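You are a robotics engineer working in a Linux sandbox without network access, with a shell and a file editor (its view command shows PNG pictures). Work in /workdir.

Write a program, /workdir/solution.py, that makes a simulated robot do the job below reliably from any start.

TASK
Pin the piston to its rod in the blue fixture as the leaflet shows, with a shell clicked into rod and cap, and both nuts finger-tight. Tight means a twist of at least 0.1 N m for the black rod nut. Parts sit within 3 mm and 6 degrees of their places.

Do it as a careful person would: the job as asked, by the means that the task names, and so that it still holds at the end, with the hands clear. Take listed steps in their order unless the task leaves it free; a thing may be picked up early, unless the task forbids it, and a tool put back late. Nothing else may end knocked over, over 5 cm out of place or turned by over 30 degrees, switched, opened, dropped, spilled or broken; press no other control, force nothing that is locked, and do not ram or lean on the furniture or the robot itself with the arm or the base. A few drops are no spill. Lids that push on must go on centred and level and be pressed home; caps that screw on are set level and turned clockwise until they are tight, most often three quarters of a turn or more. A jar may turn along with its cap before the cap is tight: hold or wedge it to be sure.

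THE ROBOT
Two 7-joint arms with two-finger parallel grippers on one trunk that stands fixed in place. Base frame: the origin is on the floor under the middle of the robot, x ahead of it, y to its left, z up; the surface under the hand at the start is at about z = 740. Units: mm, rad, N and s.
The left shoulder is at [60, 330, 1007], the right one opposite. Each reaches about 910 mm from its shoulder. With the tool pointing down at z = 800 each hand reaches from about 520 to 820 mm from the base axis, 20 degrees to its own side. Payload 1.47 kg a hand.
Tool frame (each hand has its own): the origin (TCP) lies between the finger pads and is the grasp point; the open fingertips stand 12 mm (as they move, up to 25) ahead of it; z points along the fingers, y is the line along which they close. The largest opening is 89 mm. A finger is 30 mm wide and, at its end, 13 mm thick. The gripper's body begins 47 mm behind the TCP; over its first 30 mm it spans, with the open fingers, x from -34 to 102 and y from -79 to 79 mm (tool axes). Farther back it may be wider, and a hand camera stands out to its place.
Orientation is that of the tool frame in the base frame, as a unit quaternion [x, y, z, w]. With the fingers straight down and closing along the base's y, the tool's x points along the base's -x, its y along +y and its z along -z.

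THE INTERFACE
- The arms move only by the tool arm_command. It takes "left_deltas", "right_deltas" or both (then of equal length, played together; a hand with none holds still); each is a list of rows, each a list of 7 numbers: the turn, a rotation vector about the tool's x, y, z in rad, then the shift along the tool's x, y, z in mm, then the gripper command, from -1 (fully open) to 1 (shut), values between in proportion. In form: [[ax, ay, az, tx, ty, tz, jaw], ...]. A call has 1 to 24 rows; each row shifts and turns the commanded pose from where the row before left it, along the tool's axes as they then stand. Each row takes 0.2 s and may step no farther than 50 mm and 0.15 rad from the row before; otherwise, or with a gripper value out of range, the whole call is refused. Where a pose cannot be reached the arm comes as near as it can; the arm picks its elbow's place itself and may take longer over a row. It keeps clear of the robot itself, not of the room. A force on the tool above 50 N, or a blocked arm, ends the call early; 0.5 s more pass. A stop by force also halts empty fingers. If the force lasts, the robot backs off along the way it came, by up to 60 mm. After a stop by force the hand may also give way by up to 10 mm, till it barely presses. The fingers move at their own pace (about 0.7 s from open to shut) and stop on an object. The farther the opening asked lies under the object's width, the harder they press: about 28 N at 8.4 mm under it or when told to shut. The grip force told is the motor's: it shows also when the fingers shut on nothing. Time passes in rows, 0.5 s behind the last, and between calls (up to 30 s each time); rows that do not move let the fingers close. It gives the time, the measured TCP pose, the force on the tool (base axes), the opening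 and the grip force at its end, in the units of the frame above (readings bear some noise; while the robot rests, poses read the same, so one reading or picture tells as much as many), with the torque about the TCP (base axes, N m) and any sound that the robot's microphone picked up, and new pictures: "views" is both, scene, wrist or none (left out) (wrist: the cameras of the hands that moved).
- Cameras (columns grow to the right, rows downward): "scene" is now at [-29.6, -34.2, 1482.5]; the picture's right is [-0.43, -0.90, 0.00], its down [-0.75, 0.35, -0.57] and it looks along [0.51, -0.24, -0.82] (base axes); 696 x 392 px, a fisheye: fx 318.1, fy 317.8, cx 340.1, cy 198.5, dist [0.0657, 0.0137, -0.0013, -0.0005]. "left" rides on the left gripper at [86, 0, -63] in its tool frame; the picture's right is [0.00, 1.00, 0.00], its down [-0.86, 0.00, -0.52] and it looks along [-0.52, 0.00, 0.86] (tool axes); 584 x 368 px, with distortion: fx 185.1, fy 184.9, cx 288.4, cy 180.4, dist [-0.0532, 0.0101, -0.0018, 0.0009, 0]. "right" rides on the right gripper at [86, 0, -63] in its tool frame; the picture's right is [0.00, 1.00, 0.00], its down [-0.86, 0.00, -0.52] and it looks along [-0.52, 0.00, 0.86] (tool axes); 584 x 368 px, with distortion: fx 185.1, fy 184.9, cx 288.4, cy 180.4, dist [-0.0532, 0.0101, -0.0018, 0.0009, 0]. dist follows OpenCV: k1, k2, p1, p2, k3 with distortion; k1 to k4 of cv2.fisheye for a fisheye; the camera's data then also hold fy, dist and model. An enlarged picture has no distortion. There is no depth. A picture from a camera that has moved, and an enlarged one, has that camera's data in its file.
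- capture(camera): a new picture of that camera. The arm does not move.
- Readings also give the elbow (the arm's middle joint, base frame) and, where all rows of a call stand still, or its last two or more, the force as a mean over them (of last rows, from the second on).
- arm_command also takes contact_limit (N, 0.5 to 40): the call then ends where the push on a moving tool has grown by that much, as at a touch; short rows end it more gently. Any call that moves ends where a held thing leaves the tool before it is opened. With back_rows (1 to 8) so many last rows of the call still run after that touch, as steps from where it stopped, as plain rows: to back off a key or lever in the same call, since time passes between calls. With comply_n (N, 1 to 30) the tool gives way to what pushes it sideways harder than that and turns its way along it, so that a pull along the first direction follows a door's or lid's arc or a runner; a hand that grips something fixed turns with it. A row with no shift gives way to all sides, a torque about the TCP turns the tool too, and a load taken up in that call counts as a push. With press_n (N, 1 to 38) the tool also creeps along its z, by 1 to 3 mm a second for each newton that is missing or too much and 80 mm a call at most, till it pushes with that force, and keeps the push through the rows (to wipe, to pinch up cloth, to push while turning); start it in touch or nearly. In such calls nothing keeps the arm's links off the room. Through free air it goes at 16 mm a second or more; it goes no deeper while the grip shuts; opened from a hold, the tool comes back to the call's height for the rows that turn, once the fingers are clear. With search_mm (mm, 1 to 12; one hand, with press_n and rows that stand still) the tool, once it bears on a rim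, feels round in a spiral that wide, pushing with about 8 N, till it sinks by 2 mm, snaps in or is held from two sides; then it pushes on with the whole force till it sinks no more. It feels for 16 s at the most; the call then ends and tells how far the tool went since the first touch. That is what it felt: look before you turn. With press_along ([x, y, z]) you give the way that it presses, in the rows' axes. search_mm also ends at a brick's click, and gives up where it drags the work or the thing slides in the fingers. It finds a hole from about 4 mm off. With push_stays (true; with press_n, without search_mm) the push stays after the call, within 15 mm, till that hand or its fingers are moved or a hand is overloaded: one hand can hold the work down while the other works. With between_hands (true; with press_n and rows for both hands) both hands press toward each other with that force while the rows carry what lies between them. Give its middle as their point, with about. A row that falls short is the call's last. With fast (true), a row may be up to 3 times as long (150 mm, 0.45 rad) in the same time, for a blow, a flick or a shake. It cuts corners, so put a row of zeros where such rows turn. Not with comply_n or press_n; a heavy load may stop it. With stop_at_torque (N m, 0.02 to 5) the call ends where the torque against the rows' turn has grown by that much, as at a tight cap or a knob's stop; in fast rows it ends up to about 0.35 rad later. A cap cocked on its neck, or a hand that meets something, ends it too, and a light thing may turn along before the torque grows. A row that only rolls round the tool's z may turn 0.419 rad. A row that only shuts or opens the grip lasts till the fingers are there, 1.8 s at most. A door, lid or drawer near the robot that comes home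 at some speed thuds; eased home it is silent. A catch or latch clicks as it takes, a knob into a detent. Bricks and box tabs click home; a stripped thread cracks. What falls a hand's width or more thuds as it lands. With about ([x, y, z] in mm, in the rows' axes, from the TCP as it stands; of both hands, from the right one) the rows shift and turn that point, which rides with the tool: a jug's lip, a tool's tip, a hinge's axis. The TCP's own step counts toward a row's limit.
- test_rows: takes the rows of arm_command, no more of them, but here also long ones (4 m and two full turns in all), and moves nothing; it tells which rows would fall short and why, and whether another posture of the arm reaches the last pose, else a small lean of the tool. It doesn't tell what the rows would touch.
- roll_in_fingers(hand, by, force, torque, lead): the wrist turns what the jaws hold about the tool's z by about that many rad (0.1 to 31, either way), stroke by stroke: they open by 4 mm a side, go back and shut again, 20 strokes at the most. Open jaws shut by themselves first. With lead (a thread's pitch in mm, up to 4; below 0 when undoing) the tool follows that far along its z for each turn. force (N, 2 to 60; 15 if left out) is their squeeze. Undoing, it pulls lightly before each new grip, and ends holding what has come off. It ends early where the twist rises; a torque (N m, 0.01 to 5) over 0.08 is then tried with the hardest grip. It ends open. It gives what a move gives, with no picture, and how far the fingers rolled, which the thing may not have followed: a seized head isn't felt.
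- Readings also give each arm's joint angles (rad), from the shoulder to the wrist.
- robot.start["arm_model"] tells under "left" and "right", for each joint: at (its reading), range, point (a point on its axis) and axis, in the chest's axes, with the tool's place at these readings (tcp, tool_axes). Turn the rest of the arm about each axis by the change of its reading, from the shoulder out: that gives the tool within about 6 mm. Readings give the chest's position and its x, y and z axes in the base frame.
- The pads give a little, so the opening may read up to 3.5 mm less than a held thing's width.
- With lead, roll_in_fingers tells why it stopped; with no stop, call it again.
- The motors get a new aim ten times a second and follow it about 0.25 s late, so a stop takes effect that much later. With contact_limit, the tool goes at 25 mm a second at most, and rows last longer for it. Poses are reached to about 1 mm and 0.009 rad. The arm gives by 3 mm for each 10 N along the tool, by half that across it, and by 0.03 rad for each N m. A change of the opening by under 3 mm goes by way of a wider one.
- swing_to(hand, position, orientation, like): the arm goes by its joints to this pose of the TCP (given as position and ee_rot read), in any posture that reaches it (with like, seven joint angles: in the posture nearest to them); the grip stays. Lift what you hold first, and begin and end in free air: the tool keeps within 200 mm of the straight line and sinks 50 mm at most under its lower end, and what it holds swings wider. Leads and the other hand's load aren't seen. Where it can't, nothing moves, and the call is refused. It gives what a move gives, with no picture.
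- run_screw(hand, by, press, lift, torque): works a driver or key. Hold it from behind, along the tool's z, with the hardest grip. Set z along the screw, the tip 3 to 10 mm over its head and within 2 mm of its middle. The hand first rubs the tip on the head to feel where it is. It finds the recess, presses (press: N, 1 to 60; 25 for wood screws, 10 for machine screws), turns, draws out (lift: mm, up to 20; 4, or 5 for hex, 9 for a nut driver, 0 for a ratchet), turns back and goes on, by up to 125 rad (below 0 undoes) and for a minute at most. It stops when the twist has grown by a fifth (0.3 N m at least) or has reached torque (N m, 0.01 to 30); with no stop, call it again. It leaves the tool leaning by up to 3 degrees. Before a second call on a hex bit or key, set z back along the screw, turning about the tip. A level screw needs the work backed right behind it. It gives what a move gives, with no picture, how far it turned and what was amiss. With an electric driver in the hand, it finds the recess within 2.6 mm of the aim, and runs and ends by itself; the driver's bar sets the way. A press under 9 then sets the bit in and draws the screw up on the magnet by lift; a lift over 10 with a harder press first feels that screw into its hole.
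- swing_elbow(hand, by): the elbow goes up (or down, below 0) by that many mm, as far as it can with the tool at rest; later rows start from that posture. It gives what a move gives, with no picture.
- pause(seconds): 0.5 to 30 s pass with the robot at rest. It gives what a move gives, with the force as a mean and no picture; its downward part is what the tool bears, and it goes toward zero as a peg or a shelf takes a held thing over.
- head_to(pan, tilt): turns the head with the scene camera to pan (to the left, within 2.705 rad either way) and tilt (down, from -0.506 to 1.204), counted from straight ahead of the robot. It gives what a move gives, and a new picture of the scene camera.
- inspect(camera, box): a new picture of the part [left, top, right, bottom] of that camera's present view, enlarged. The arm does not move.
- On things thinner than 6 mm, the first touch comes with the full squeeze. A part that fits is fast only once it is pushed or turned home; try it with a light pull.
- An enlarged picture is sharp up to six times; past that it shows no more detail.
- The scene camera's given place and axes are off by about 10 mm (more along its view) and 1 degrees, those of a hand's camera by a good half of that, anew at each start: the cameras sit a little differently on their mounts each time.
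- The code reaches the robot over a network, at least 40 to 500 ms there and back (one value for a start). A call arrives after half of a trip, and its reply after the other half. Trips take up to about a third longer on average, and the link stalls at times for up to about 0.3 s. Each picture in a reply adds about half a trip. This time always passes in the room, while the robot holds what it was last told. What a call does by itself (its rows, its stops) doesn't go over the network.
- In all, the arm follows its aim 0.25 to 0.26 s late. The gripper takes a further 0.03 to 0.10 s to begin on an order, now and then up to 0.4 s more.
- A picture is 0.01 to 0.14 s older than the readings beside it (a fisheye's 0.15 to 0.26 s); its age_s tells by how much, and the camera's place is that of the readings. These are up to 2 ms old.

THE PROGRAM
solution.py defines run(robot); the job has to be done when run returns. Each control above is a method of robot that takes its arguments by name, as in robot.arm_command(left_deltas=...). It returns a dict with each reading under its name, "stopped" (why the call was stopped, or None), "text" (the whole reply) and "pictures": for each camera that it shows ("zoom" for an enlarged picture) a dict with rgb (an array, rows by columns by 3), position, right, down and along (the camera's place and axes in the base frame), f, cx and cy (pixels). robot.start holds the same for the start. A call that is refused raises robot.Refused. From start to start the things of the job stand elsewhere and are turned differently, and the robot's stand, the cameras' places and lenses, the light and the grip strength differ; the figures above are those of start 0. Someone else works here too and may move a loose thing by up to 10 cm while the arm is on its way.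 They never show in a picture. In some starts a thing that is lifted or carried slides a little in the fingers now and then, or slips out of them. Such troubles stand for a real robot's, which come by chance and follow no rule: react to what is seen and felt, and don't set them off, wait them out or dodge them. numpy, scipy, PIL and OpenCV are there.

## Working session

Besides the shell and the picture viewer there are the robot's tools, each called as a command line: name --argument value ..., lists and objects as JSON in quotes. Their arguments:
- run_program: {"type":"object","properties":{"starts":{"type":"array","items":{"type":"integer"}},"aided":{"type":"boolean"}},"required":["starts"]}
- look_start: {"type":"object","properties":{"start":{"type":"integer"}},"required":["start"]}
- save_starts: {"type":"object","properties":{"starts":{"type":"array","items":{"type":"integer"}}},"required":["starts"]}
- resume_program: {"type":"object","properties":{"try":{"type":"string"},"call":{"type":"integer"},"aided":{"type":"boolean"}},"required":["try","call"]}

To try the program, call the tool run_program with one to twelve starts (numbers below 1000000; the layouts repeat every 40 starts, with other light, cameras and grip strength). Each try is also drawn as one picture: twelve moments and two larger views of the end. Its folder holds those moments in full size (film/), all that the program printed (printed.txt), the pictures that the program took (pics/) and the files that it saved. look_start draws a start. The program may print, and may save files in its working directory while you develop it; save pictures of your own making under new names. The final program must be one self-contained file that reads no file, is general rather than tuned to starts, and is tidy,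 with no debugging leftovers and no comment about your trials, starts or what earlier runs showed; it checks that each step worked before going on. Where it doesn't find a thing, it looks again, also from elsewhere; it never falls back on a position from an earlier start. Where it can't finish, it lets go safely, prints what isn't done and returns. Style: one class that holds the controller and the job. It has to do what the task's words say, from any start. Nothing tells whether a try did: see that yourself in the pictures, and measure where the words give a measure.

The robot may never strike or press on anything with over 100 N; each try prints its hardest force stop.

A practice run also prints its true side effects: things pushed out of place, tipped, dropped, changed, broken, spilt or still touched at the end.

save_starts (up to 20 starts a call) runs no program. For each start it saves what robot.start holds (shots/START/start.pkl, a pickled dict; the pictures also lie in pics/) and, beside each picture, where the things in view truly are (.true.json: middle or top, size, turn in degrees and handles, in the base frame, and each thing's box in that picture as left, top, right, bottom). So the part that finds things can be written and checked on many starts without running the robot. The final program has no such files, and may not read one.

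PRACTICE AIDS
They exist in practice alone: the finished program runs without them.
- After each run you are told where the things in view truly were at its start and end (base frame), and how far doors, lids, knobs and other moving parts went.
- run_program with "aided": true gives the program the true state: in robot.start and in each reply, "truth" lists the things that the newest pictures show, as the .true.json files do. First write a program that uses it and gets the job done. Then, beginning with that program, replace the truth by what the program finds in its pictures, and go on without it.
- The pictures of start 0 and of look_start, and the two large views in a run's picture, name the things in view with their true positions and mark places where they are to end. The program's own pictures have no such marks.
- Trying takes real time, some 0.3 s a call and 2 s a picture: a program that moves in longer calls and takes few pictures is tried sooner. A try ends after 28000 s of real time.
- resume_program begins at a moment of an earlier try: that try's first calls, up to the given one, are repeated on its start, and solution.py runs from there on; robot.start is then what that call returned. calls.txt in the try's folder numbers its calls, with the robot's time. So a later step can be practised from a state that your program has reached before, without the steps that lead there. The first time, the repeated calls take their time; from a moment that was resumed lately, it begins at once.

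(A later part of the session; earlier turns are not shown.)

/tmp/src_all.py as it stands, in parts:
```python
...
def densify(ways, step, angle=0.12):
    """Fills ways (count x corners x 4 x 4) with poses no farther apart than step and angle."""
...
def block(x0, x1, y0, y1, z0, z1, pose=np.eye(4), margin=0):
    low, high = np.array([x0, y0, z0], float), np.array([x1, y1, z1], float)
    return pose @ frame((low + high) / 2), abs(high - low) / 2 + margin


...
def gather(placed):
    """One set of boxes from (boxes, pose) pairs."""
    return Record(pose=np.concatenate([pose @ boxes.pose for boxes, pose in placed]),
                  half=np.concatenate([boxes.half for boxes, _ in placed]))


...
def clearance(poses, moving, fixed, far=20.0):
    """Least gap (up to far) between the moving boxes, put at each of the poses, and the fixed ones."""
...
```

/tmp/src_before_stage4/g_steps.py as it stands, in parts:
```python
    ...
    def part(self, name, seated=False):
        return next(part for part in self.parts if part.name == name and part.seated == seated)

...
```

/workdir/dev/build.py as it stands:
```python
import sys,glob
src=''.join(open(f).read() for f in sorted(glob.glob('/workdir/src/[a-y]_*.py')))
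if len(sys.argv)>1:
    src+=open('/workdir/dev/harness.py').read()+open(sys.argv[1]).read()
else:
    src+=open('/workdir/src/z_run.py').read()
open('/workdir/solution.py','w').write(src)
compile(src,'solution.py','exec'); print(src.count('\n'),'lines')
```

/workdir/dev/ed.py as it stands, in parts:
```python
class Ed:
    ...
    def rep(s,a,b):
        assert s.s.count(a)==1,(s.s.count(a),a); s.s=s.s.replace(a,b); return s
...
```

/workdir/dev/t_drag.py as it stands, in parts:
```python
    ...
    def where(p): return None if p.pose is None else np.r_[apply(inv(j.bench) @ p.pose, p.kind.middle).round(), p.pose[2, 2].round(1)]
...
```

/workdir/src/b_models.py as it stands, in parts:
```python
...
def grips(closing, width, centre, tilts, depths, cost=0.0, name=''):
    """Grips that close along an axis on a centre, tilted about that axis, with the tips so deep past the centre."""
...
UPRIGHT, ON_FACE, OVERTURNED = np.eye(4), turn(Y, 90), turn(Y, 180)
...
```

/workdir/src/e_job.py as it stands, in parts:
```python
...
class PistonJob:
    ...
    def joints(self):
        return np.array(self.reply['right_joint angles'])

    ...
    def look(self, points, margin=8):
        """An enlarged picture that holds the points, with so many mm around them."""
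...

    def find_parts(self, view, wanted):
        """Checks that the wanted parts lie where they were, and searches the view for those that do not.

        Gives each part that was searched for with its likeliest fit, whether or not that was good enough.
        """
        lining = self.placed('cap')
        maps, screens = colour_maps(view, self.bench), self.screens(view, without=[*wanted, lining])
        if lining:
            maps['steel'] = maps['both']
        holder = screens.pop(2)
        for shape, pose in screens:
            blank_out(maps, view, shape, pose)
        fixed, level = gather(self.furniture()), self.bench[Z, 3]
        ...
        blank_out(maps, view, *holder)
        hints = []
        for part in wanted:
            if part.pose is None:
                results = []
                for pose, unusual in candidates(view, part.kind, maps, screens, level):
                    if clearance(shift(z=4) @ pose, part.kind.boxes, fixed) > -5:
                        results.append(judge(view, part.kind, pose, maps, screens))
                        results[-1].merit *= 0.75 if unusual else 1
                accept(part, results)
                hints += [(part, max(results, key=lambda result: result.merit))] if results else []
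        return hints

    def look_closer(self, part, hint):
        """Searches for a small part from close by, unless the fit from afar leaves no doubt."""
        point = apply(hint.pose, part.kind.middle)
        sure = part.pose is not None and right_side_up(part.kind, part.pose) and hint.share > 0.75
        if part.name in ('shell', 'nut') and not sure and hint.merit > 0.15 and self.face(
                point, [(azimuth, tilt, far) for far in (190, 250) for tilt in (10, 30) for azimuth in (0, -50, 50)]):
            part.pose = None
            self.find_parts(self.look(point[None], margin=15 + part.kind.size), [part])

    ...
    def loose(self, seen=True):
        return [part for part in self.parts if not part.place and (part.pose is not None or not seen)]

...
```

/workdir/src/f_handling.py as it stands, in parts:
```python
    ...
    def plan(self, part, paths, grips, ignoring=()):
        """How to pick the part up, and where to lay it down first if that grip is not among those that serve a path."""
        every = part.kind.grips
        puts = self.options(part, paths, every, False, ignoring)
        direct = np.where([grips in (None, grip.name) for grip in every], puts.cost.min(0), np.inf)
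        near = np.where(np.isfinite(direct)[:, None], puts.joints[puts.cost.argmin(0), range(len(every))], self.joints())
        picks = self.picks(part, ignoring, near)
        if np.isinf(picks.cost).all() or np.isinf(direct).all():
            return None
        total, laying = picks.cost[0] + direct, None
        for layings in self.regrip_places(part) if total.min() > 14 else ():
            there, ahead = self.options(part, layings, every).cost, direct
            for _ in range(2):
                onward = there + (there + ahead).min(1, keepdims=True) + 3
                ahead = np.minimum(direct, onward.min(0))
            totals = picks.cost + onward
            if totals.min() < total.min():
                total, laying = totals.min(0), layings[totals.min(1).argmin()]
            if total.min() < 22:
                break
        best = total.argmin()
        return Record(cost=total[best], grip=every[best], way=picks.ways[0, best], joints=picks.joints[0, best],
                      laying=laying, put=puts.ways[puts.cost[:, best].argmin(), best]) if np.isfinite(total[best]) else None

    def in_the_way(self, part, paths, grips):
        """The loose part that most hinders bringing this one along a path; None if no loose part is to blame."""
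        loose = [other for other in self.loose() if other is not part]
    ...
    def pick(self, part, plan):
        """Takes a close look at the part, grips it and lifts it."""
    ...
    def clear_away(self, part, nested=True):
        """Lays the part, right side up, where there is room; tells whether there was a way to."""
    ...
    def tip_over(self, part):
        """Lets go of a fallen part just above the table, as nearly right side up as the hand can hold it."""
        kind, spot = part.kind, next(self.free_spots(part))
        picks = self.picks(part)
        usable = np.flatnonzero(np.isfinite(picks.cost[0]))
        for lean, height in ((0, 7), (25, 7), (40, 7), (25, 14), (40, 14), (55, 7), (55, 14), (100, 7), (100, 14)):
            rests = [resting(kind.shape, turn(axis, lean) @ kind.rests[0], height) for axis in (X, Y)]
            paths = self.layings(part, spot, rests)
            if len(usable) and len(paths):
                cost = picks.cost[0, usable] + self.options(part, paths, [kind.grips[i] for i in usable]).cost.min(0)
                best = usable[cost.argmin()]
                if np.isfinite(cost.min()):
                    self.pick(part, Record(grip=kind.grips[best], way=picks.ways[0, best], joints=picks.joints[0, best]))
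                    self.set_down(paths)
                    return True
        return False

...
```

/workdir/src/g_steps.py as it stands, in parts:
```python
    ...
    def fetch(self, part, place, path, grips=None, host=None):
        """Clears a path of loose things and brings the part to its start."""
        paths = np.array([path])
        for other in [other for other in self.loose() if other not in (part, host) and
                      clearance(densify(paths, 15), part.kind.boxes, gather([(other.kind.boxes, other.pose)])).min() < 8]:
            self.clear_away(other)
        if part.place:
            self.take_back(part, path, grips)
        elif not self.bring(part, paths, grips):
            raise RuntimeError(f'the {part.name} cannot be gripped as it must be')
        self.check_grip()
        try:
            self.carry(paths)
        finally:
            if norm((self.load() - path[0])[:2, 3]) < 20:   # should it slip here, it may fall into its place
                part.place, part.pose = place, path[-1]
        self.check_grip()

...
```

```bash
cd /workdir && python3 - <<'E'
exec(open('/workdir/dev/ed.py').read())
with Ed('e_job.py') as e:
    e.rep('''    def find_parts(self, view, wanted):
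        """Checks that the wanted parts lie where they were, and searches the view for those that do not.

        Gives each part that was searched for with its likeliest fit, whether or not that was good enough.
        """''','''    def find_parts(self, view, wanted, doubt=0.25):
        """Checks that the wanted parts lie where they were, and searches the view for those that do not.

        Fits in which a part is not right side up lose the share doubt of their merit. Gives each part that was
        searched for with its likeliest fit, whether or not that was good enough.
        """''')
    e.rep("results[-1].merit *= 0.75 if unusual else 1","results[-1].merit *= 1 - doubt * bool(unusual)")
    e.rep("self.find_parts(self.look(point[None], margin=15 + part.kind.size), [part])","self.find_parts(self.look(point[None], margin=15 + part.kind.size), [part], doubt=0.05)")
E
awk 'length>120{print FILENAME": "FNR": "length}' src/*.py; cat dev/o_all.py; cat dev/t_all.py; cat dev/t_drop.py; cat dev/harness.py; cat dev/sum.sh
```

```text
src/b_models.py: 229: 121
src/d_arm.py: 127: 124
src/f_handling.py: 77: 121
src/f_handling.py: 94: 124
src/f_handling.py: 278: 121
src/g_steps.py: 16: 122
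exec(open('/workdir/dev/off.py').read())
for s in map(int,sys.argv[1:]): whole(s)
TRIES = 5
def run(robot):
    j = Dev(robot); t0 = time.time()
    try: j.work()
    except Exception as e:
        print(traceback.format_exc()); tell(repr(e))
    j.dump(); print('wall', time.time() - t0, 'cpu', time.process_time())
TRIES = 9
class Stress(Dev):
    fuse = None; P = 0.45
    def __init__(self, robot):
        super().__init__(robot); self.dice = np.random.default_rng(int(time.time() * 1e3) % 2**31); self.seen = {}
    def grasp(self, part, grip):
        super().grasp(part, grip)
        self.fuse = self.dice.uniform(0.3, 13) if self.dice.random() < dict(nut=0.55, shell=0.45).get(part.name, 0.33) else None
    def tidy_up(self):
        super().tidy_up()
        self.lost = getattr(self, 'lost', 0) + 1 if any(p.pose is None for p in self.parts) else 0
        if self.lost >= 3: raise KeyboardInterrupt('lost for good')
    def release(self):
        self.fuse = None; super().release()
    def call(self, control, **a):
        rows = a.get('right_deltas'); drop = False
        if self.held and self.fuse is not None and 'contact_limit' not in a and 'press_n' not in a and control in ('arm_command', 'swing_to'):
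            cost = 1.0 if rows is None else 0.2 * len(rows) + 0.5
            if self.fuse < cost:
                drop = True
                if rows: a['right_deltas'] = rows[:max(1, int(self.fuse / 0.2))]
            self.fuse -= cost
        r = super().call(control, **a)
        if drop:
            self.fuse = None; print('DROP', self.held.name, d6(inv(self.bench) @ self.load()))
            super().call('arm_command', right_deltas=[[0, 0, 0, 0, 0, 0, max(-1, 1 - (self.grip.width + 25) / 44.5)]])
            r = super().call('arm_command', right_deltas=[[0, 0, 0, 0, 0, 0, 1]]); self.dropped = self.held.name
        if control == 'inspect':
            for t in r.get('truth') or []:
                if t['name'] in TRUE_NAMES: self.seen[TRUE_NAMES[t['name']], tuple(np.round(np.array(t['centre']) / 3))] = t
        return r
    def survey(self):
        self.seen = {}; r = super().survey()
        if getattr(self, 'dropped', None):
            print('LANDED', self.dropped, [(apply(inv(self.bench), t['centre']).round().tolist(), t['yaw'], t['tilt']) for (n, _), t in self.seen.items() if n == self.dropped]); self.dropped = None
        return r
def run(robot):
    j = Stress(robot); t0 = time.time()
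    try: j.work()
    except BaseException as e:
        print(traceback.format_exc()); tell(repr(e))
    j.dump(); print('wall', time.time() - t0, 'cpu', time.process_time())


# ================================================================ DEV HARNESS
import pickle, time, base64, zlib, traceback
np.set_printoptions(precision=2, suppress=True, linewidth=200)
import builtins
TRACE = open('trace.txt', 'w')
def print(*a, **k):
    builtins.print(*a, file=TRACE, flush=True)
def tell(*a):
    print(*a); builtins.print(*a)
def d6(T):
    w = untwist(T); return np.r_[w[:3], np.degrees(w[3:])]
TRUE_NAMES = {'piston':'piston','connecting rod':'rod','piston pin':'pin','rod cap':'cap','bearing shell':'shell','black rod nut':'nut'}
def desc(T):
    z=T[:3,2]; x=T[:3,0]; return f"t{np.degrees(np.arccos(np.clip(-z[2],-1,1))):.0f}a{np.degrees(np.arctan2(z[1],z[0])) if z[2]>-.999 else np.degrees(np.arctan2(x[1],x[0])):.0f}{'U' if x[2]>-.01 else 'D'}"
class Dev(PistonJob):
    ncall = 0
    log = []
    quiet = False
    def call(self, control, **a):
        t0 = time.process_time()
        try:
            r = super().call(control, **a)
        except self.robot.Refused as e:
            print('   REFUSED', control, e, {k: np.array(v).round(3).tolist() for k, v in a.items() if k in ('position', 'orientation', 'like')}, 'from', self.joints(), self.reading()[:3, 3]); raise
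        self.ncall += 1
        if control == 'roll_in_fingers' and not hasattr(self, 'kk'): self.kk = 1; print(list(r), r['stopped'])
        if 'truth' in r: self.truth = r['truth']
        if control in ('inspect', 'capture'):
            pic = r['pictures']['zoom' if control == 'inspect' else a['camera']]
            self.log.append(dict(n=self.ncall, pic={k: v for k, v in pic.items() if k != 'rgb'}, gap=self.gap(), tag=getattr(self, 'tag', ''), truth=r.get('truth'),
                                 correction=self.correction, bench=self.bench, reading=self.reading(), q=self.joints(),
                                 parts=[(p.name, p.pose, p.in_hand if p is self.held else None, p.place) for p in self.parts]))
            print(f'  [{self.ncall}] {control} {getattr(self, "tag", "")}')
        else:
            rows = a.get('right_deltas') or a.get('left_deltas') or []
            o = {k: v for k, v in a.items() if 'deltas' not in k and k not in ('hand', 'position', 'orientation', 'like')}
            T = self.tool() if self.bench is None else inv(self.bench) @ self.tool()
            extra = ''
            if control == 'swing_to': extra = f"dq {abs(self.joints() - a.get('like', 0)).max():.2f} q {self.joints()}"
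            txt = r.get('text', '')
            notes = [l for l in txt.split('\n') if l and not l.startswith(('time', 'left_', 'right_', 'chest', 'head', 'right joints allow', 'left joints allow'))]
            print(f"  [{self.ncall}] t{r['time']:.0f} {control[:5]} n{len(rows)} {o or ''} at {T[:3, 3]} F{np.array(r['right_force'])} M{np.array(r['right_torque'])} gap {r['right_finger_gap']} {extra} {' | '.join(notes).replace('the force on the tool changed by as much as was asked', 'TOUCH').replace('(right hand)', '')[:500]}")
        return r
    def glide(self, target):
        super().glide(target); print('   glide err', d6(inv(frame(target[:3, 3])) @ self.tool() @ inv(target) @ frame(target[:3, 3])))
    def feel(self, target, limit, step=1.5):
        r = super().feel(target, limit, step)
        if self.held and (r or step < 4): print('>> felt', r, self.held.name, d6(inv(self.bench) @ self.load()))
        return r
    def measure(self, part, spread, *a, **k):
        self.tag = ('wide ' if k.get('reach') else 'hand ' if part is self.held else 'see ') + part.name
        pose = self.load() if part is self.held else part.pose
        r = super().measure(part, spread, *a, **k)
        ref = self.tool() if part is self.held else frame(pose[:3, 3], self.bench[:3, :3])
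        self.log[-1]['fit'] = r.pose; self.log[-1]['part'] = [i for i, p in enumerate(self.parts) if p is part][0]
        print(f'>> {self.tag} share {r.share:.2f} n{r.count} change', d6(inv(ref) @ r.pose @ inv(pose) @ ref), 'at', d6(inv(self.bench) @ r.pose), self.true(part.name))
        return r
    def attempt(self, step):
        label = getattr(step, '__name__', '').strip('<>') + str(8 - len(self.parts) + sum(bool(p.place) for p in self.parts))
        self.label = label
        if self.bench is not None: self.snapshot(label)
        r = super().attempt(step)
        if step == self.get_ready: print('correction', d6(self.correction), 'bench', d6(self.bench))
        if not r: tell('gave up', label)
        return r
    def distrust_grip(self):
        super().distrust_grip()
        if self.bench is not None: self.snapshot(f'trouble{self.ncall}')
    def true(self, name):
        return [(apply(inv(self.bench), t['centre']).round(1).tolist(), t['yaw'], t['tilt']) for t in getattr(self, 'truth', None) or [] if TRUE_NAMES.get(t['name']) == name]
    def survey(self):
        self.tag = 'over'; r = super().survey()
        print('>> survey', ' '.join(p.name + ' MISSING' if p.pose is None else f"{p.name}{apply(inv(self.bench) @ p.pose, p.kind.middle).round()}{'' if p.pose[2, 2] > .9 or p.name == 'rod' else '(TURNED)'}" for p in self.parts if not p.place))
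        return r
    def hunt(self, part, views):
        t0 = time.process_time(); T = super().hunt(part, views)
        pickle.dump(dict(part=part.number, parts=[(p.number, p.name, p.pose, p.place) for p in self.parts], joins=self.joins, bench=self.bench, last=len(self.log), lookouts=list(views), found=T), open(f'hunt_{self.ncall}_{part.number}.pkl', 'wb'))
        print('HUNT', part.name, None if T is None else (apply(inv(self.bench) @ T, part.kind.middle).round(), d6(inv(self.bench) @ T)[3:].round()), f'{time.process_time() - t0:.0f}s')
        return T
    def plan(self, part, *a, **k):
        t0 = time.process_time(); r = super().plan(part, *a, **k)
        print('>> plan', part.name, r and f"cost {r.cost:.1f} {r.grip.name} {desc(r.way[1])} -> {'LAY' + str(d6(inv(self.bench) @ r.laying[-1])) if r.laying is not None else desc(r.put[-2])}", f'{time.process_time() - t0:.1f}s')
        return r
    def sight_fixture(self):
        self.tag = 'fix'; return super().sight_fixture()
    def sight_fingers(self):
        self.tag = 'fingers'; v, r = super().sight_fingers(); print('share', r.share, r.count, d6(inv(v.tool) @ r.pose)); return v, r
    def snapshot(self, label):
        state = dict(correction=self.correction, bias=self.biases, bench=self.bench, jaw=self.jaw, ncall=self.ncall, arm=vars(self.arm),
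                     lens={k: v for k, v in self.lens.items() if k != 'rgb'}, parts=[(p.number, p.name, p.pose, p.place) for p in self.parts], joins=self.joins,
                     held=self.held and (self.held.number, self.held.in_hand, vars(self.grip)), way_out=self.way_out, q=self.joints())
        pickle.dump(state, open(f'state_{label}.pkl', 'wb')); print('== snapshot', label, 'call', self.ncall)
    joins = ()
    def join(self, host, part, pose):
        self.joins = (*self.joins, (host.number, part.number, pose)); super().join(host, part, pose)
    def dump(self):
        pickle.dump(self.log, open('log.pkl', 'wb'))
def restore(robot, path):
    st = pickle.load(open('/workdir/runs/' + path + '.pkl', 'rb'))
    s0 = pickle.load(open('/workdir/shots/0/start.pkl', 'rb'))
    now = dict(robot.start)
    class R:
        Refused = robot.Refused
        start = {**s0, **{k: v for k, v in now.items() if k != 'pictures'}}
        def __getattr__(self, k): return getattr(robot, k)
    j = Dev(R()); j.arm = Record(**st['arm']); j.lens = dict(st['lens'], rgb=s0['pictures']['right']['rgb'])
    j.correction, j.biases, j.bench, j.jaw, j.ncall = st['correction'], st['bias'], st['bench'], st['jaw'], st['ncall']
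    put_back(j, st); j.aimed = j.tool()
    return j
def put_back(j, st):
    P = list(j.parts)
    for h, p, T in st['joins']: j.join(P[h], P[p], T)
    for n, _, T, place in st['parts']: P[n].pose, P[n].place = T, place
    j.surveyed = True; j.way_out = st['way_out']
    if st['held']:
        n, T, g = st['held']; j.held = P[n]; j.held.in_hand = T; j.grip = Record(**g)
#!/bin/bash
# usage: sum.sh RUNNUMBER : troubles by step
for d in $(ls -d runs/$1_start* | sort -t t -k3 -n); do echo -n "${d#*start}: "; grep -E "Trouble|== snapshot|Not done|is done|Error|thud|pop|crack" $d/trace.txt | sed -E 's/^ *\[([0-9]+)\].*heard: ([a-z, ]*).*/{\1 \2}/; s/== snapshot trouble([0-9]+).*/@\1/; s/== snapshot (seat_|line_)?([a-z_]*)([0-9]+) .*/|\2/; s/Trouble: (the )?//; s/Not done.*/NOT DONE/' | tr '\n' ' ' | sed 's/|lambda/|nut/g; s/|make_room//'; echo; done
```

```bash
cd /workdir && sed -n 227,231p src/b_models.py; sed -n 120,135p src/d_arm.py; python3 - <<'E'
exec(open('/workdir/dev/ed.py').read())
with Ed('f_handling.py') as e:
    e.rep('''        near = np.where(np.isfinite(direct)[:, None], puts.joints[puts.cost.argmin(0), range(len(every))], self.joints())
        picks = self.picks(part, ignoring, near)
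''','''        postures = puts.joints[puts.cost.argmin(0), range(len(every))]
        picks = self.picks(part, ignoring, np.where(np.isfinite(direct)[:, None], postures, self.joints()))
''')
    e.rep('''        best = total.argmin()
        return Record(cost=total[best], grip=every[best], way=picks.ways[0, best], joints=picks.joints[0, best],
                      laying=laying, put=puts.ways[puts.cost[:, best].argmin(), best]) if np.isfinite(total[best]) else None
''','''        best = total.argmin()
        if np.isinf(total[best]):
            return None
        return Record(cost=total[best], grip=every[best], way=picks.ways[0, best], joints=picks.joints[0, best],
                      laying=laying, put=puts.ways[puts.cost[:, best].argmin(), best])
''')
    e.rep('''                    self.pick(part, Record(grip=kind.grips[best], way=picks.ways[0, best], joints=picks.joints[0, best]))
''','''                    plan = Record(grip=kind.grips[best], way=picks.ways[0, best], joints=picks.joints[0, best])
                    self.pick(part, plan)
''')
with Ed('g_steps.py') as e:
    e.rep('''        paths = np.array([path])
        for other in [other for other in self.loose() if other not in (part, host) and
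                      clearance(densify(paths, 15), part.kind.boxes, gather([(other.kind.boxes, other.pose)])).min() < 8]:
            self.clear_away(other)
''','''        paths = np.array([path])
        swept = densify(paths, 15)
        for other in [other for other in self.loose() if other not in (part, host) and
                      clearance(swept, part.kind.boxes, gather([(other.kind.boxes, other.pose)])).min() < 8]:
            self.clear_away(other)
''')
E
```

```text
    offered += grips(ALONG_X, 17, (0, 0, -20.4), range(120, 241, 10), (4,), cost=2.5)
    return part_kind([tube(19.7, 21.62, -8.45, 8.45, X, arc=(181, 359), count=20)],
                     [block(-8.5, 8.5, -21.7, 21.7, -21.7, 0)], [UPRIGHT, ON_FACE, OVERTURNED], offered, colour='copper')


    """For each way, the cost of the easiest posture in which the arm can follow it, and its first joint angles.

    The ways lie close together, so those that end turned alike are rated once.
    """
    _, distinct, alike = np.unique(np.round(ways[:, -1, :3, :3].reshape(-1, 9) + 1e-4, 1), True, True, axis=0)
    joints, reached = postures(arm, ways[distinct, -1])
    cost = np.where(reached, strain(arm, joints, obstacles, least), np.inf)
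    extra = 0.35 * norm(joints - np.broadcast_to(near, (len(ways), 7))[distinct, None], axis=2) + 0.25 * abs(joints[..., 4])
    cost[np.argsort(np.argsort(cost + extra)) >= 4] = np.inf
    way, seed = np.nonzero(np.isfinite(cost))
    if len(way):
        track, kept = follow(arm, joints[way, seed], densify(ways[distinct, ::-1], 35)[way])
        joints[way, seed] = track[:, -1]
        cost[way, seed] = np.where(kept, strain(arm, track, obstacles, least), np.inf).max(1)
    best = alike, (cost + extra).argmin(1)[alike]
    return (cost + extra)[best], pursue(arm, joints[best], ways[:, 0], 3)[0]
```

```bash
cd /workdir && python3 - <<'E'
exec(open('/workdir/dev/ed.py').read())
with Ed('b_models.py') as e:
    e.rep('''[block(-8.5, 8.5, -21.7, 21.7, -21.7, 0)], [UPRIGHT, ON_FACE, OVERTURNED], offered, colour='copper')''','''[block(-8.5, 8.5, -21.7, 21.7, -21.7, 0)], [UPRIGHT, ON_FACE, OVERTURNED], offered,
                     colour='copper')''')
with Ed('d_arm.py') as e:
    e.rep('''    extra = 0.35 * norm(joints - np.broadcast_to(near, (len(ways), 7))[distinct, None], axis=2) + 0.25 * abs(joints[..., 4])
''','''    distance = norm(joints - np.broadcast_to(near, (len(ways), 7))[distinct, None], axis=2)
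    extra = 0.35 * distance + 0.25 * abs(joints[..., 4])
''')
E
awk 'length>120{print FILENAME": "FNR": "length}' src/*.py; python3 dev/build.py dev/t_all.py; (OMP_NUM_THREADS=1 python3 dev/o_all.py 3 > /tmp/o1.txt 2>&1 &  OMP_NUM_THREADS=1 python3 dev/o_all.py 22 > /tmp/o2.txt 2>&1; wait); tail -n 5 /tmp/o1.txt /tmp/o2.txt | cut -c1-300
```

```text
2353 lines
==> /tmp/o1.txt <==
3  |room |piston 5sk:t50a-38U>t50a0U |rod 8en:t15a152U>t75a0D b[0,0,0] |pin 8en:t20a180D>t20a-0D D2 |push |shell1 2ed:t0a-108U>t0a-90U b[0,0,0] |shell2 2ed:t0a85U>t0a82U |cap 17:t10a172D>L 12:t60a-90U>L b[0,0,0] 6:t30a60D>t60a0U b[0,0,0] |nut1 4fl:t0a22U>t0a0U |nut2 3fl:t0a-28U>t0a0U |nut3 82s n355

==> /tmp/o2.txt <==
22  |room |piston 5sk:t50a-54U>t50a0U |rod 7en:t20a170D>t70a0U b[0,0,0] |pin 8en:t20a180D>t20a-0D D2 |push |shell1 4ed:t0a-90U>t0a90U b[17,-4,103] |shell2 7ed:t0a-80U>t0a-145U b[0,0,0] |cap 21:t20a35D>L b[0,0,0] 15:t60a-60U>L b[0,0,0] 6:t30a120D>t60a0U b[-39,43,99] |nut1 10:t33a-98D>L 3fl:t0a-90U>t0
```

run_program --starts '[100,101,102,103,104,105,106,107,108,109,110,111]' --aided true

```text
start 100: the program ran to its end; ended at 1111 s after 661 calls; force stops 0; side effects: none; picture: runs/036_start100/film.png
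truly, at the start (base frame, mm): piston middle [507.0, -236.0, 765.0], turned -75.0 degrees; connecting rod middle [677.0, -76.0, 750.0], turned -107.0 degrees; piston pin middle [510.0, -371.0, 767.0], turned -90.0 degrees; rod cap middle [455.0, -102.0, 754.0], turned -109.0 degrees; bearing shell middle [391.0, -44.0, 750.0], turned -72.0 degrees; bearing shell middle [416.0, -193.0, 750.0], turned -58.0 degrees; black rod nut middle [665.0, 21.0, 745.0], turned -175.0 degrees; black rod nut middle [715.0, -197.0, 745.0], turned 82.0 degrees; air line plug middle [480.0, 28.0, 746.0], turned 90.0 degrees; air line plug middle [440.0, 28.0, 746.0], turned 90.0 degrees; air line plug middle [520.0, 28.0, 746.0], turned 90.0 degrees; air line plug middle [400.0, 28.0, 746.0], turned 90.0 degrees; air line plug middle [560.0, 28.0, 746.0], turned 90.0 degrees
truly, at the end (base frame, mm): piston middle [650.0, -272.0, 769.0], turned -90.0 degrees; connecting rod middle [650.0, -271.0, 847.0], turned -91.0 degrees; piston pin middle [651.0, -272.0, 771.0], turned 90.0 degrees; rod cap middle [650.0, -272.0, 908.0], turned 89.0 degrees; bearing shell middle [650.0, -271.0, 883.0], turned -91.0 degrees; bearing shell middle [650.0, -272.0, 904.0], turned 89.0 degrees; black rod nut middle [650.0, -303.0, 926.0], turned 8.0 degrees; black rod nut middle [651.0, -240.0, 926.0], turned 9.0 degrees; piston and rod leaflet middle [878.0, -256.0, 953.0], turned -89.0 degrees; valve bridge middle [515.0, 530.0, 748.0], turned -86.0 degrees; valve bridge middle [515.0, 580.0, 748.0], turned -94.0 degrees; air line plug middle [520.0, 28.0, 746.0], turned 90.0 degrees; air line plug middle [480.0, 28.0, 746.0], turned 90.0 degrees; air line plug middle [560.0, 28.0, 746.0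], turned 90.0 degrees; air line plug middle [440.0, 28.0, 746.0], turned 90.0 degrees

start 101: the program ran to its end; ended at 1325 s after 640 calls; force stops 0; side effects: none; picture: runs/036_start101/film.png
truly, at the start (base frame, mm): piston middle [397.0, -296.0, 765.0], turned 39.0 degrees; connecting rod middle [493.0, -102.0, 750.0], turned -88.0 degrees; piston pin middle [410.0, -372.0, 767.0], turned -90.0 degrees; rod cap middle [471.0, -183.0, 754.0], turned -178.0 degrees; bearing shell middle [350.0, -204.0, 750.0], turned -79.0 degrees; bearing shell middle [293.0, -262.0, 750.0], turned -113.0 degrees; black rod nut middle [479.0, -388.0, 745.0], turned -91.0 degrees; black rod nut middle [305.0, -122.0, 745.0], turned -23.0 degrees; air line plug middle [300.0, 28.0, 746.0], turned 90.0 degrees; air line plug middle [340.0, 28.0, 746.0], turned 90.0 degrees; air line plug middle [380.0, 28.0, 746.0], turned 90.0 degrees; air line plug middle [420.0, 28.0, 746.0], turned 90.0 degrees; air line plug middle [460.0, 28.0, 746.0], turned 90.0 degrees
truly, at the end (base frame, mm): piston middle [550.0, -272.0, 769.0], turned 89.0 degrees; connecting rod middle [550.0, -272.0, 847.0], turned -91.0 degrees; piston pin middle [550.0, -272.0, 771.0], turned 89.0 degrees; rod cap middle [549.0, -271.0, 908.0], turned 89.0 degrees; bearing shell middle [550.0, -272.0, 883.0], turned 89.0 degrees; bearing shell middle [549.0, -271.0, 904.0], turned -91.0 degrees; black rod nut middle [549.0, -304.0, 926.0], turned -108.0 degrees; black rod nut middle [551.0, -240.0, 926.0], turned -56.0 degrees; valve bridge middle [415.0, 530.0, 748.0], turned -86.0 degrees; piston and rod leaflet middle [783.0, -249.0, 953.0], turned -88.0 degrees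; valve bridge middle [415.0, 580.0, 748.0], turned -94.0 degrees; rocker shaft middle [565.0, 510.0, 753.0], turned -90.0 degrees; air line plug middle [420.0, 28.0, 746.0], turned 90.0 degrees; air line plug middle [380.0, 28.0, 746.0], turned 90.0 degrees; air line plug middle [460.0, 28.0, 746.0], turned 90.0 degrees; black valve spring middle [385.0, 662.0, 761.0], turned 60.0 degrees

start 102: the program ran to its end; ended at 1150 s after 685 calls; force stops 0; side effects: none; picture: runs/036_start102/film.png
truly, at the start (base frame, mm): piston middle [438.0, -270.0, 765.0], turned 36.0 degrees; connecting rod middle [504.0, -114.0, 750.0], turned -100.0 degrees; piston pin middle [460.0, -371.0, 767.0], turned -90.0 degrees; rod cap middle [577.0, 3.0, 754.0], turned 35.0 degrees; bearing shell middle [325.0, -164.0, 750.0], turned -90.0 degrees; bearing shell middle [376.0, -157.0, 750.0], turned -80.0 degrees; black rod nut middle [613.0, -197.0, 745.0], turned 112.0 degrees; black rod nut middle [363.0, -393.0, 745.0], turned 144.0 degrees; air line plug middle [390.0, 28.0, 746.0], turned 90.0 degrees; air line plug middle [430.0, 28.0, 746.0], turned 90.0 degrees; air line plug middle [350.0, 28.0, 746.0], turned 90.0 degrees; air line plug middle [470.0, 28.0, 746.0], turned 90.0 degrees; air line plug middle [510.0, 28.0, 746.0], turned 90.0 degrees
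truly, at the end (base frame, mm): piston middle [600.0, -272.0, 769.0], turned 89.0 degrees; connecting rod middle [600.0, -273.0, 847.0], turned -91.0 degrees; piston pin middle [601.0, -272.0, 772.0], turned 89.0 degrees; rod cap middle [600.0, -273.0, 908.0], turned 89.0 degrees; bearing shell middle [600.0, -273.0, 904.0], turned 88.0 degrees; bearing shell middle [600.0, -273.0, 883.0], turned -91.0 degrees; black rod nut middle [600.0, -305.0, 926.0], turned 8.0 degrees; black rod nut middle [601.0, -241.0, 926.0], turned -171.0 degrees; valve bridge middle [465.0, 530.0, 748.0], turned -86.0 degrees; piston and rod leaflet middle [828.0, -257.0, 953.0], turned -92.0 degrees; valve bridge middle [465.0, 580.0, 748.0], turned -94.0 degrees; air line plug middle [470.0, 28.0, 746.0], turned 90.0 degrees; air line plug middle [430.0, 28.0, 746.0], turned 90.0 degrees; air line plug middle [510.0, 28.0, 746.0], turned 90.0 degrees; black valve spring middle [435.0, 662.0, 761.0], turned 60.0 degrees; air line plug middle [390.0, 28.0, 746.0], turned 90.0 degrees

start 103: the program ran to its end; ended at 1062 s after 594 calls; force stops 0; side effects: none; picture: runs/036_start103/film.png
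truly, at the start (base frame, mm): piston middle [445.0, -484.0, 765.0], turned -92.0 degrees; connecting rod middle [648.0, -169.0, 750.0], turned -88.0 degrees; piston pin middle [510.0, -421.0, 767.0], turned -90.0 degrees; rod cap middle [498.0, -220.0, 754.0], turned 111.0 degrees; bearing shell middle [397.0, -91.0, 750.0], turned -96.0 degrees; bearing shell middle [445.0, -273.0, 750.0], turned -85.0 degrees; black rod nut middle [413.0, -152.0, 745.0], turned -150.0 degrees; black rod nut middle [386.0, -417.0, 745.0], turned -157.0 degrees; air line plug middle [480.0, -22.0, 746.0], turned 90.0 degrees; air line plug middle [440.0, -22.0, 746.0], turned 90.0 degrees; air line plug middle [520.0, -22.0, 746.0], turned 90.0 degrees; air line plug middle [400.0, -22.0, 746.0], turned 90.0 degrees; air line plug middle [560.0, -22.0, 746.0], turned 90.0 degrees
truly, at the end (base frame, mm): piston middle [650.0, -321.0, 769.0], turned -90.0 degrees; connecting rod middle [650.0, -321.0, 847.0], turned -91.0 degrees; piston pin middle [651.0, -321.0, 771.0], turned 90.0 degrees; rod cap middle [651.0, -321.0, 908.0], turned -91.0 degrees; bearing shell middle [651.0, -321.0, 904.0], turned 90.0 degrees; bearing shell middle [650.0, -321.0, 883.0], turned -91.0 degrees; black rod nut middle [651.0, -289.0, 926.0], turned -171.0 degrees; black rod nut middle [650.0, -353.0, 926.0], turned -171.0 degrees; valve bridge middle [515.0, 480.0, 748.0], turned -86.0 degrees; piston and rod leaflet middle [877.0, -306.0, 953.0], turned -90.0 degrees; valve bridge middle [515.0, 530.0, 748.0], turned -94.0 degrees; black valve spring middle [485.0, 612.0, 761.0], turned 60.0 degrees; air line plug middle [520.0, -22.0, 746.0], turned 90.0 degrees; air line plug middle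 [480.0, -22.0, 746.0], turned 90.0 degrees; air line plug middle [560.0, -22.0, 746.0], turned 90.0 degrees; air line plug middle [440.0, -22.0, 746.0], turned 90.0 degrees

start 104: the program ran to its end; ended at 1504 s after 802 calls; force stops 0; side effects: none; picture: runs/036_start104/film.png
truly, at the start (base frame, mm): piston middle [325.0, -389.0, 765.0], turned 175.0 degrees; connecting rod middle [496.0, -76.0, 750.0], turned -94.0 degrees; piston pin middle [410.0, -371.0, 767.0], turned -90.0 degrees; rod cap middle [370.0, -201.0, 754.0], turned -125.0 degrees; bearing shell middle [317.0, -51.0, 750.0], turned -106.0 degrees; bearing shell middle [422.0, -319.0, 750.0], turned -61.0 degrees; black rod nut middle [451.0, -212.0, 745.0], turned -110.0 degrees; black rod nut middle [625.0, -136.0, 745.0], turned -72.0 degrees; air line plug middle [300.0, 28.0, 746.0], turned 90.0 degrees; air line plug middle [340.0, 28.0, 746.0], turned 90.0 degrees; air line plug middle [380.0, 28.0, 746.0], turned 90.0 degrees; air line plug middle [420.0, 28.0, 746.0], turned 90.0 degrees; air line plug middle [460.0, 28.0, 746.0], turned 90.0 degrees
truly, at the end (base frame, mm): piston middle [550.0, -272.0, 769.0], turned -90.0 degrees; connecting rod middle [550.0, -272.0, 847.0], turned -91.0 degrees; piston pin middle [551.0, -272.0, 772.0], turned -90.0 degrees; rod cap middle [550.0, -272.0, 908.0], turned -91.0 degrees; bearing shell middle [550.0, -272.0, 904.0], turned -91.0 degrees; bearing shell middle [550.0, -272.0, 883.0], turned -91.0 degrees; black rod nut middle [550.0, -304.0, 926.0], turned -52.0 degrees; black rod nut middle [551.0, -240.0, 926.0], turned 69.0 degrees; valve bridge middle [415.0, 530.0, 748.0], turned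 -86.0 degrees; piston and rod leaflet middle [775.0, -246.0, 953.0], turned -88.0 degrees; valve bridge middle [415.0, 580.0, 748.0], turned -94.0 degrees; rocker shaft middle [565.0, 510.0, 753.0], turned -90.0 degrees; air line plug middle [420.0, 28.0, 746.0], turned 90.0 degrees; air line plug middle [380.0, 28.0, 746.0], turned 90.0 degrees; air line plug middle [460.0, 28.0, 746.0], turned 90.0 degrees; black valve spring middle [385.0, 662.0, 761.0], turned 60.0 degrees

start 105: the program ran to its end; ended at 1796 s after 974 calls; force stops 0; side effects: none; picture: runs/036_start105/film.png
truly, at the start (base frame, mm): piston middle [468.0, -294.0, 765.0], turned -51.0 degrees; connecting rod middle [629.0, -169.0, 750.0], turned -92.0 degrees; piston pin middle [510.0, -371.0, 767.0], turned -90.0 degrees; rod cap middle [643.0, -18.0, 754.0], turned 148.0 degrees; bearing shell middle [478.0, -108.0, 750.0], turned -63.0 degrees; bearing shell middle [418.0, -91.0, 750.0], turned -83.0 degrees; black rod nut middle [473.0, -165.0, 745.0], turned -64.0 degrees; black rod nut middle [634.0, -403.0, 745.0], turned -15.0 degrees; air line plug middle [480.0, 28.0, 746.0], turned 90.0 degrees; air line plug middle [440.0, 28.0, 746.0], turned 90.0 degrees; air line plug middle [520.0, 28.0, 746.0], turned 90.0 degrees; air line plug middle [400.0, 28.0, 746.0], turned 90.0 degrees; air line plug middle [560.0, 28.0, 746.0], turned 90.0 degrees
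truly, at the end (base frame, mm): piston middle [650.0, -272.0, 769.0], turned 89.0 degrees; connecting rod middle [650.0, -273.0, 847.0], turned -91.0 degrees; piston pin middle [651.0, -272.0, 772.0], turned 89.0 degrees; rod cap middle [650.0, -273.0, 908.0], turned 89.0 degrees; bearing shell middle [650.0, -273.0, 904.0], turned 88.0 degrees; bearing shell middle [650.0, -273.0, 883.0], turned -91.0 degrees; black rod nut middle [651.0, -241.0, 926.0], turned -112.0 degrees; black rod nut middle [650.0, -305.0, 926.0], turned -52.0 degrees; piston and rod leaflet middle [878.0, -270.0, 953.0], turned -89.0 degrees; valve bridge middle [515.0, 530.0, 748.0], turned -86.0 degrees; valve bridge middle [515.0, 580.0, 748.0], turned -94.0 degrees; air line plug middle [520.0, 28.0, 746.0], turned 90.0 degrees; air line plug middle [480.0, 28.0, 746.0], turned 90.0 degrees; air line plug middle [560.0, 28.0, 746.0], turned 90.0 degrees; air line plug middle [440.0, 28.0, 746.0], turned 90.0 degrees

start 106: the program ran to its end; ended at 1195 s after 628 calls; force stops 0; side effects: none; picture: runs/036_start106/film.png
truly, at the start (base frame, mm): piston middle [487.0, -266.0, 765.0], turned 160.0 degrees; connecting rod middle [652.0, -72.0, 750.0], turned -76.0 degrees; piston pin middle [510.0, -372.0, 767.0], turned -90.0 degrees; rod cap middle [450.0, -52.0, 754.0], turned -84.0 degrees; bearing shell middle [492.0, -62.0, 750.0], turned -90.0 degrees; bearing shell middle [435.0, -163.0, 750.0], turned -120.0 degrees; black rod nut middle [521.0, -111.0, 745.0], turned 46.0 degrees; black rod nut middle [564.0, -401.0, 745.0], turned -115.0 degrees; air line plug middle [480.0, 28.0, 746.0], turned 90.0 degrees; air line plug middle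 [440.0, 28.0, 746.0], turned 90.0 degrees; air line plug middle [520.0, 28.0, 746.0], turned 90.0 degrees; air line plug middle [400.0, 28.0, 746.0], turned 90.0 degrees; air line plug middle [560.0, 28.0, 746.0], turned 90.0 degrees
truly, at the end (base frame, mm): piston middle [650.0, -272.0, 769.0], turned -90.0 degrees; connecting rod middle [650.0, -273.0, 847.0], turned -91.0 degrees; piston pin middle [650.0, -272.0, 772.0], turned 90.0 degrees; rod cap middle [649.0, -273.0, 908.0], turned 89.0 degrees; bearing shell middle [649.0, -273.0, 904.0], turned 89.0 degrees; bearing shell middle [650.0, -273.0, 883.0], turned -91.0 degrees; black rod nut middle [650.0, -241.0, 926.0], turned 9.0 degrees; black rod nut middle [649.0, -305.0, 926.0], turned -112.0 degrees; piston and rod leaflet middle [877.0, -256.0, 953.0], turned -90.0 degrees; valve bridge middle [515.0, 530.0, 748.0], turned -86.0 degrees; valve bridge middle [515.0, 580.0, 748.0], turned -94.0 degrees; air line plug middle [520.0, 28.0, 746.0], turned 90.0 degrees; air line plug middle [480.0, 28.0, 746.0], turned 90.0 degrees; air line plug middle [560.0, 28.0, 746.0], turned 90.0 degrees; air line plug middle [440.0, 28.0, 746.0], turned 90.0 degrees

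start 107: the program ran to its end; ended at 1409 s after 888 calls; force stops 0; side effects: none; picture: runs/036_start107/film.png
truly, at the start (base frame, mm): piston middle [521.0, -247.0, 765.0], turned -96.0 degrees; connecting rod middle [581.0, -80.0, 750.0], turned -109.0 degrees; piston pin middle [510.0, -372.0, 767.0], turned -90.0 degrees; rod cap middle [715.0, -414.0, 754.0], turned -24.0 degrees; bearing shell middle [421.0, -65.0, 750.0], turned -95.0 degrees; bearing shell middle [381.0, -135.0, 750.0], turned -101.0 degrees; black rod nut middle [441.0, -381.0, 745.0], turned -74.0 degrees; black rod nut middle [543.0, -448.0, 745.0], turned 17.0 degrees; air line plug middle [400.0, 28.0, 746.0], turned 90.0 degrees; air line plug middle [440.0, 28.0, 746.0], turned 90.0 degrees; air line plug middle [480.0, 28.0, 746.0], turned 90.0 degrees; air line plug middle [520.0, 28.0, 746.0], turned 90.0 degrees; air line plug middle [560.0, 28.0, 746.0], turned 90.0 degrees
truly, at the end (base frame, mm): piston middle [650.0, -272.0, 769.0], turned -90.0 degrees; connecting rod middle [650.0, -273.0, 847.0], turned -91.0 degrees; piston pin middle [651.0, -273.0, 772.0], turned 90.0 degrees; rod cap middle [650.0, -272.0, 908.0], turned 89.0 degrees; bearing shell middle [650.0, -272.0, 904.0], turned 89.0 degrees; bearing shell middle [650.0, -273.0, 883.0], turned -91.0 degrees; black rod nut middle [650.0, -241.0, 926.0], turned -52.0 degrees; black rod nut middle [649.0, -305.0, 926.0], turned -52.0 degrees; valve bridge middle [515.0, 530.0, 748.0], turned -86.0 degrees; piston and rod leaflet middle [887.0, -248.0, 953.0], turned -90.0 degrees; valve bridge middle [515.0, 580.0, 748.0], turned -94.0 degrees; air line plug middle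 [520.0, 28.0, 746.0], turned 90.0 degrees; air line plug middle [480.0, 28.0, 746.0], turned 90.0 degrees; air line plug middle [560.0, 28.0, 746.0], turned 90.0 degrees; air line plug middle [440.0, 28.0, 746.0], turned 90.0 degrees

start 108: the program ran to its end; ended at 1439 s after 748 calls; force stops 0; side effects: none; picture: runs/036_start108/film.png
truly, at the start (base frame, mm): piston middle [539.0, -215.0, 765.0], turned 146.0 degrees; connecting rod middle [671.0, -83.0, 750.0], turned -107.0 degrees; piston pin middle [510.0, -372.0, 767.0], turned -90.0 degrees; rod cap middle [417.0, -333.0, 754.0], turned -16.0 degrees; bearing shell middle [538.0, -42.0, 750.0], turned -94.0 degrees; bearing shell middle [410.0, -153.0, 750.0], turned -116.0 degrees; black rod nut middle [539.0, -94.0, 745.0], turned 59.0 degrees; black rod nut middle [584.0, -439.0, 745.0], turned 100.0 degrees; air line plug middle [400.0, 28.0, 746.0], turned 90.0 degrees; air line plug middle [440.0, 28.0, 746.0], turned 90.0 degrees; air line plug middle [480.0, 28.0, 746.0], turned 90.0 degrees; air line plug middle [520.0, 28.0, 746.0], turned 90.0 degrees; air line plug middle [560.0, 28.0, 746.0], turned 90.0 degrees
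truly, at the end (base frame, mm): piston middle [650.0, -271.0, 769.0], turned 90.0 degrees; connecting rod middle [650.0, -272.0, 847.0], turned -91.0 degrees; piston pin middle [651.0, -272.0, 771.0], turned 89.0 degrees; rod cap middle [650.0, -271.0, 908.0], turned -91.0 degrees; bearing shell middle [650.0, -271.0, 904.0], turned 89.0 degrees; bearing shell middle [650.0, -272.0, 883.0], turned -91.0 degrees; black rod nut middle [651.0, -240.0, 926.0], turned 8.0 degrees; black rod nut middle [649.0, -304.0, 926.0], turned -112.0 degrees; piston and rod leaflet middle [875.0, -259.0, 953.0], turned -90.0 degrees; valve bridge middle [515.0, 530.0, 748.0], turned -86.0 degrees; valve bridge middle [515.0, 580.0, 748.0], turned -94.0 degrees; air line plug middle [520.0, 28.0, 746.0], turned 90.0 degrees; air line plug middle [480.0, 28.0, 746.0], turned 90.0 degrees; air line plug middle [560.0, 28.0, 746.0], turned 90.0 degrees; air line plug middle [440.0, 28.0, 746.0], turned 90.0 degrees

start 109: the program ran to its end; ended at 1275 s after 562 calls; force stops 0; side effects: none; picture: runs/036_start109/film.png
truly, at the start (base frame, mm): piston middle [521.0, -329.0, 765.0], turned -174.0 degrees; connecting rod middle [663.0, -202.0, 750.0], turned -110.0 degrees; piston pin middle [510.0, -422.0, 767.0], turned -90.0 degrees; rod cap middle [492.0, -144.0, 754.0], turned 30.0 degrees; bearing shell middle [412.0, -114.0, 750.0], turned -83.0 degrees; bearing shell middle [403.0, -199.0, 750.0], turned -77.0 degrees; black rod nut middle [466.0, -215.0, 745.0], turned -59.0 degrees; black rod nut middle [626.0, -462.0, 745.0], turned -65.0 degrees; air line plug middle [480.0, -22.0, 746.0], turned 90.0 degrees; air line plug middle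 [440.0, -22.0, 746.0], turned 90.0 degrees; air line plug middle [520.0, -22.0, 746.0], turned 90.0 degrees; air line plug middle [400.0, -22.0, 746.0], turned 90.0 degrees; air line plug middle [560.0, -22.0, 746.0], turned 90.0 degrees
truly, at the end (base frame, mm): piston middle [650.0, -322.0, 769.0], turned -90.0 degrees; connecting rod middle [650.0, -323.0, 847.0], turned -91.0 degrees; piston pin middle [651.0, -323.0, 772.0], turned 90.0 degrees; rod cap middle [649.0, -323.0, 908.0], turned -91.0 degrees; bearing shell middle [649.0, -323.0, 904.0], turned 89.0 degrees; bearing shell middle [650.0, -323.0, 883.0], turned -90.0 degrees; black rod nut middle [650.0, -291.0, 926.0], turned -113.0 degrees; black rod nut middle [649.0, -355.0, 926.0], turned -112.0 degrees; valve bridge middle [515.0, 480.0, 748.0], turned -86.0 degrees; piston and rod leaflet middle [875.0, -309.0, 953.0], turned -91.0 degrees; valve bridge middle [515.0, 530.0, 748.0], turned -94.0 degrees; black valve spring middle [485.0, 612.0, 761.0], turned 60.0 degrees; air line plug middle [520.0, -22.0, 746.0], turned 90.0 degrees; air line plug middle [560.0, -22.0, 746.0], turned 90.0 degrees; air line plug middle [480.0, -22.0, 746.0], turned 90.0 degrees; air line plug middle [440.0, -22.0, 746.0], turned 90.0 degrees

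start 110: the program ran to its end; ended at 1401 s after 807 calls; force stops 0; side effects: none; picture: runs/036_start110/film.png
truly, at the start (base frame, mm): piston middle [368.0, -567.0, 765.0], turned -17.0 degrees; connecting rod middle [488.0, -251.0, 750.0], turned -63.0 degrees; piston pin middle [460.0, -522.0, 767.0], turned -90.0 degrees; rod cap middle [419.0, -408.0, 754.0], turned 64.0 degrees; bearing shell middle [330.0, -256.0, 750.0], turned -98.0 degrees; bearing shell middle [360.0, -439.0, 750.0], turned -120.0 degrees; black rod nut middle [349.0, -181.0, 745.0], turned 65.0 degrees; black rod nut middle [685.0, -338.0, 745.0], turned 77.0 degrees; air line plug middle [390.0, -122.0, 746.0], turned 90.0 degrees; air line plug middle [350.0, -122.0, 746.0], turned 90.0 degrees; air line plug middle [430.0, -122.0, 746.0], turned 90.0 degrees; air line plug middle [470.0, -122.0, 746.0], turned 90.0 degrees; air line plug middle [510.0, -122.0, 746.0], turned 90.0 degrees
truly, at the end (base frame, mm): piston middle [600.0, -421.0, 769.0], turned 90.0 degrees; connecting rod middle [600.0, -421.0, 847.0], turned -91.0 degrees; piston pin middle [601.0, -421.0, 772.0], turned 88.0 degrees; rod cap middle [601.0, -420.0, 908.0], turned 89.0 degrees; bearing shell middle [600.0, -421.0, 883.0], turned -91.0 degrees; bearing shell middle [601.0, -420.0, 904.0], turned -91.0 degrees; black rod nut middle [601.0, -389.0, 926.0], turned 8.0 degrees; black rod nut middle [600.0, -453.0, 926.0], turned 8.0 degrees; valve bridge middle [465.0, 380.0, 748.0], turned -86.0 degrees; valve bridge middle [465.0, 430.0, 748.0], turned -94.0 degrees; black valve spring middle [435.0, 512.0, 761.0], turned 60.0 degrees; black valve spring middle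 [435.0, 569.0, 761.0], turned 10.0 degrees; piston and rod leaflet middle [825.0, -402.0, 953.0], turned -90.0 degrees; black valve spring middle [435.0, 626.0, 761.0], turned -40.0 degrees; rocker shaft middle [615.0, 360.0, 753.0], turned -90.0 degrees; air line plug middle [470.0, -122.0, 746.0], turned 90.0 degrees

start 111: the program ran to its end; ended at 1190 s after 601 calls; force stops 0; side effects: none; picture: runs/036_start111/film.png
truly, at the start (base frame, mm): piston middle [483.0, -195.0, 765.0], turned -176.0 degrees; connecting rod middle [657.0, -209.0, 750.0], turned -91.0 degrees; piston pin middle [510.0, -421.0, 767.0], turned -90.0 degrees; rod cap middle [667.0, -108.0, 754.0], turned 156.0 degrees; bearing shell middle [524.0, -272.0, 750.0], turned -65.0 degrees; bearing shell middle [428.0, -119.0, 750.0], turned -120.0 degrees; black rod nut middle [567.0, -458.0, 745.0], turned -87.0 degrees; black rod nut middle [377.0, -129.0, 745.0], turned -65.0 degrees; air line plug middle [400.0, -22.0, 746.0], turned 90.0 degrees; air line plug middle [440.0, -22.0, 746.0], turned 90.0 degrees; air line plug middle [480.0, -22.0, 746.0], turned 90.0 degrees
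truly, at the end (base frame, mm): piston middle [650.0, -322.0, 769.0], turned -91.0 degrees; connecting rod middle [650.0, -322.0, 847.0], turned -91.0 degrees; piston pin middle [651.0, -322.0, 771.0], turned 89.0 degrees; rod cap middle [650.0, -322.0, 908.0], turned -91.0 degrees; bearing shell middle [650.0, -322.0, 883.0], turned -91.0 degrees; bearing shell middle [650.0, -322.0, 904.0], turned -91.0 degrees; black rod nut middle [650.0, -354.0, 926.0], turned -112.0 degrees; black rod nut middle [651.0, -290.0, 926.0], turned -113.0 degrees; valve bridge middle [515.0, 480.0, 748.0], turned -86.0 degrees; piston and rod leaflet middle [876.0, -291.0, 953.0], turned -89.0 degrees; valve bridge middle [515.0, 530.0, 748.0], turned -94.0 degrees; black valve spring middle [485.0, 612.0, 761.0], turned 60.0 degrees; air line plug middle [520.0, -22.0, 746.0], turned 90.0 degrees; air line plug middle [480.0, -22.0, 746.0], turned 90.0 degrees; air line plug middle [560.0, -22.0, 746.0], turned 90.0 degrees; air line plug middle [440.0, -22.0, 746.0], turned 90.0 degrees
```

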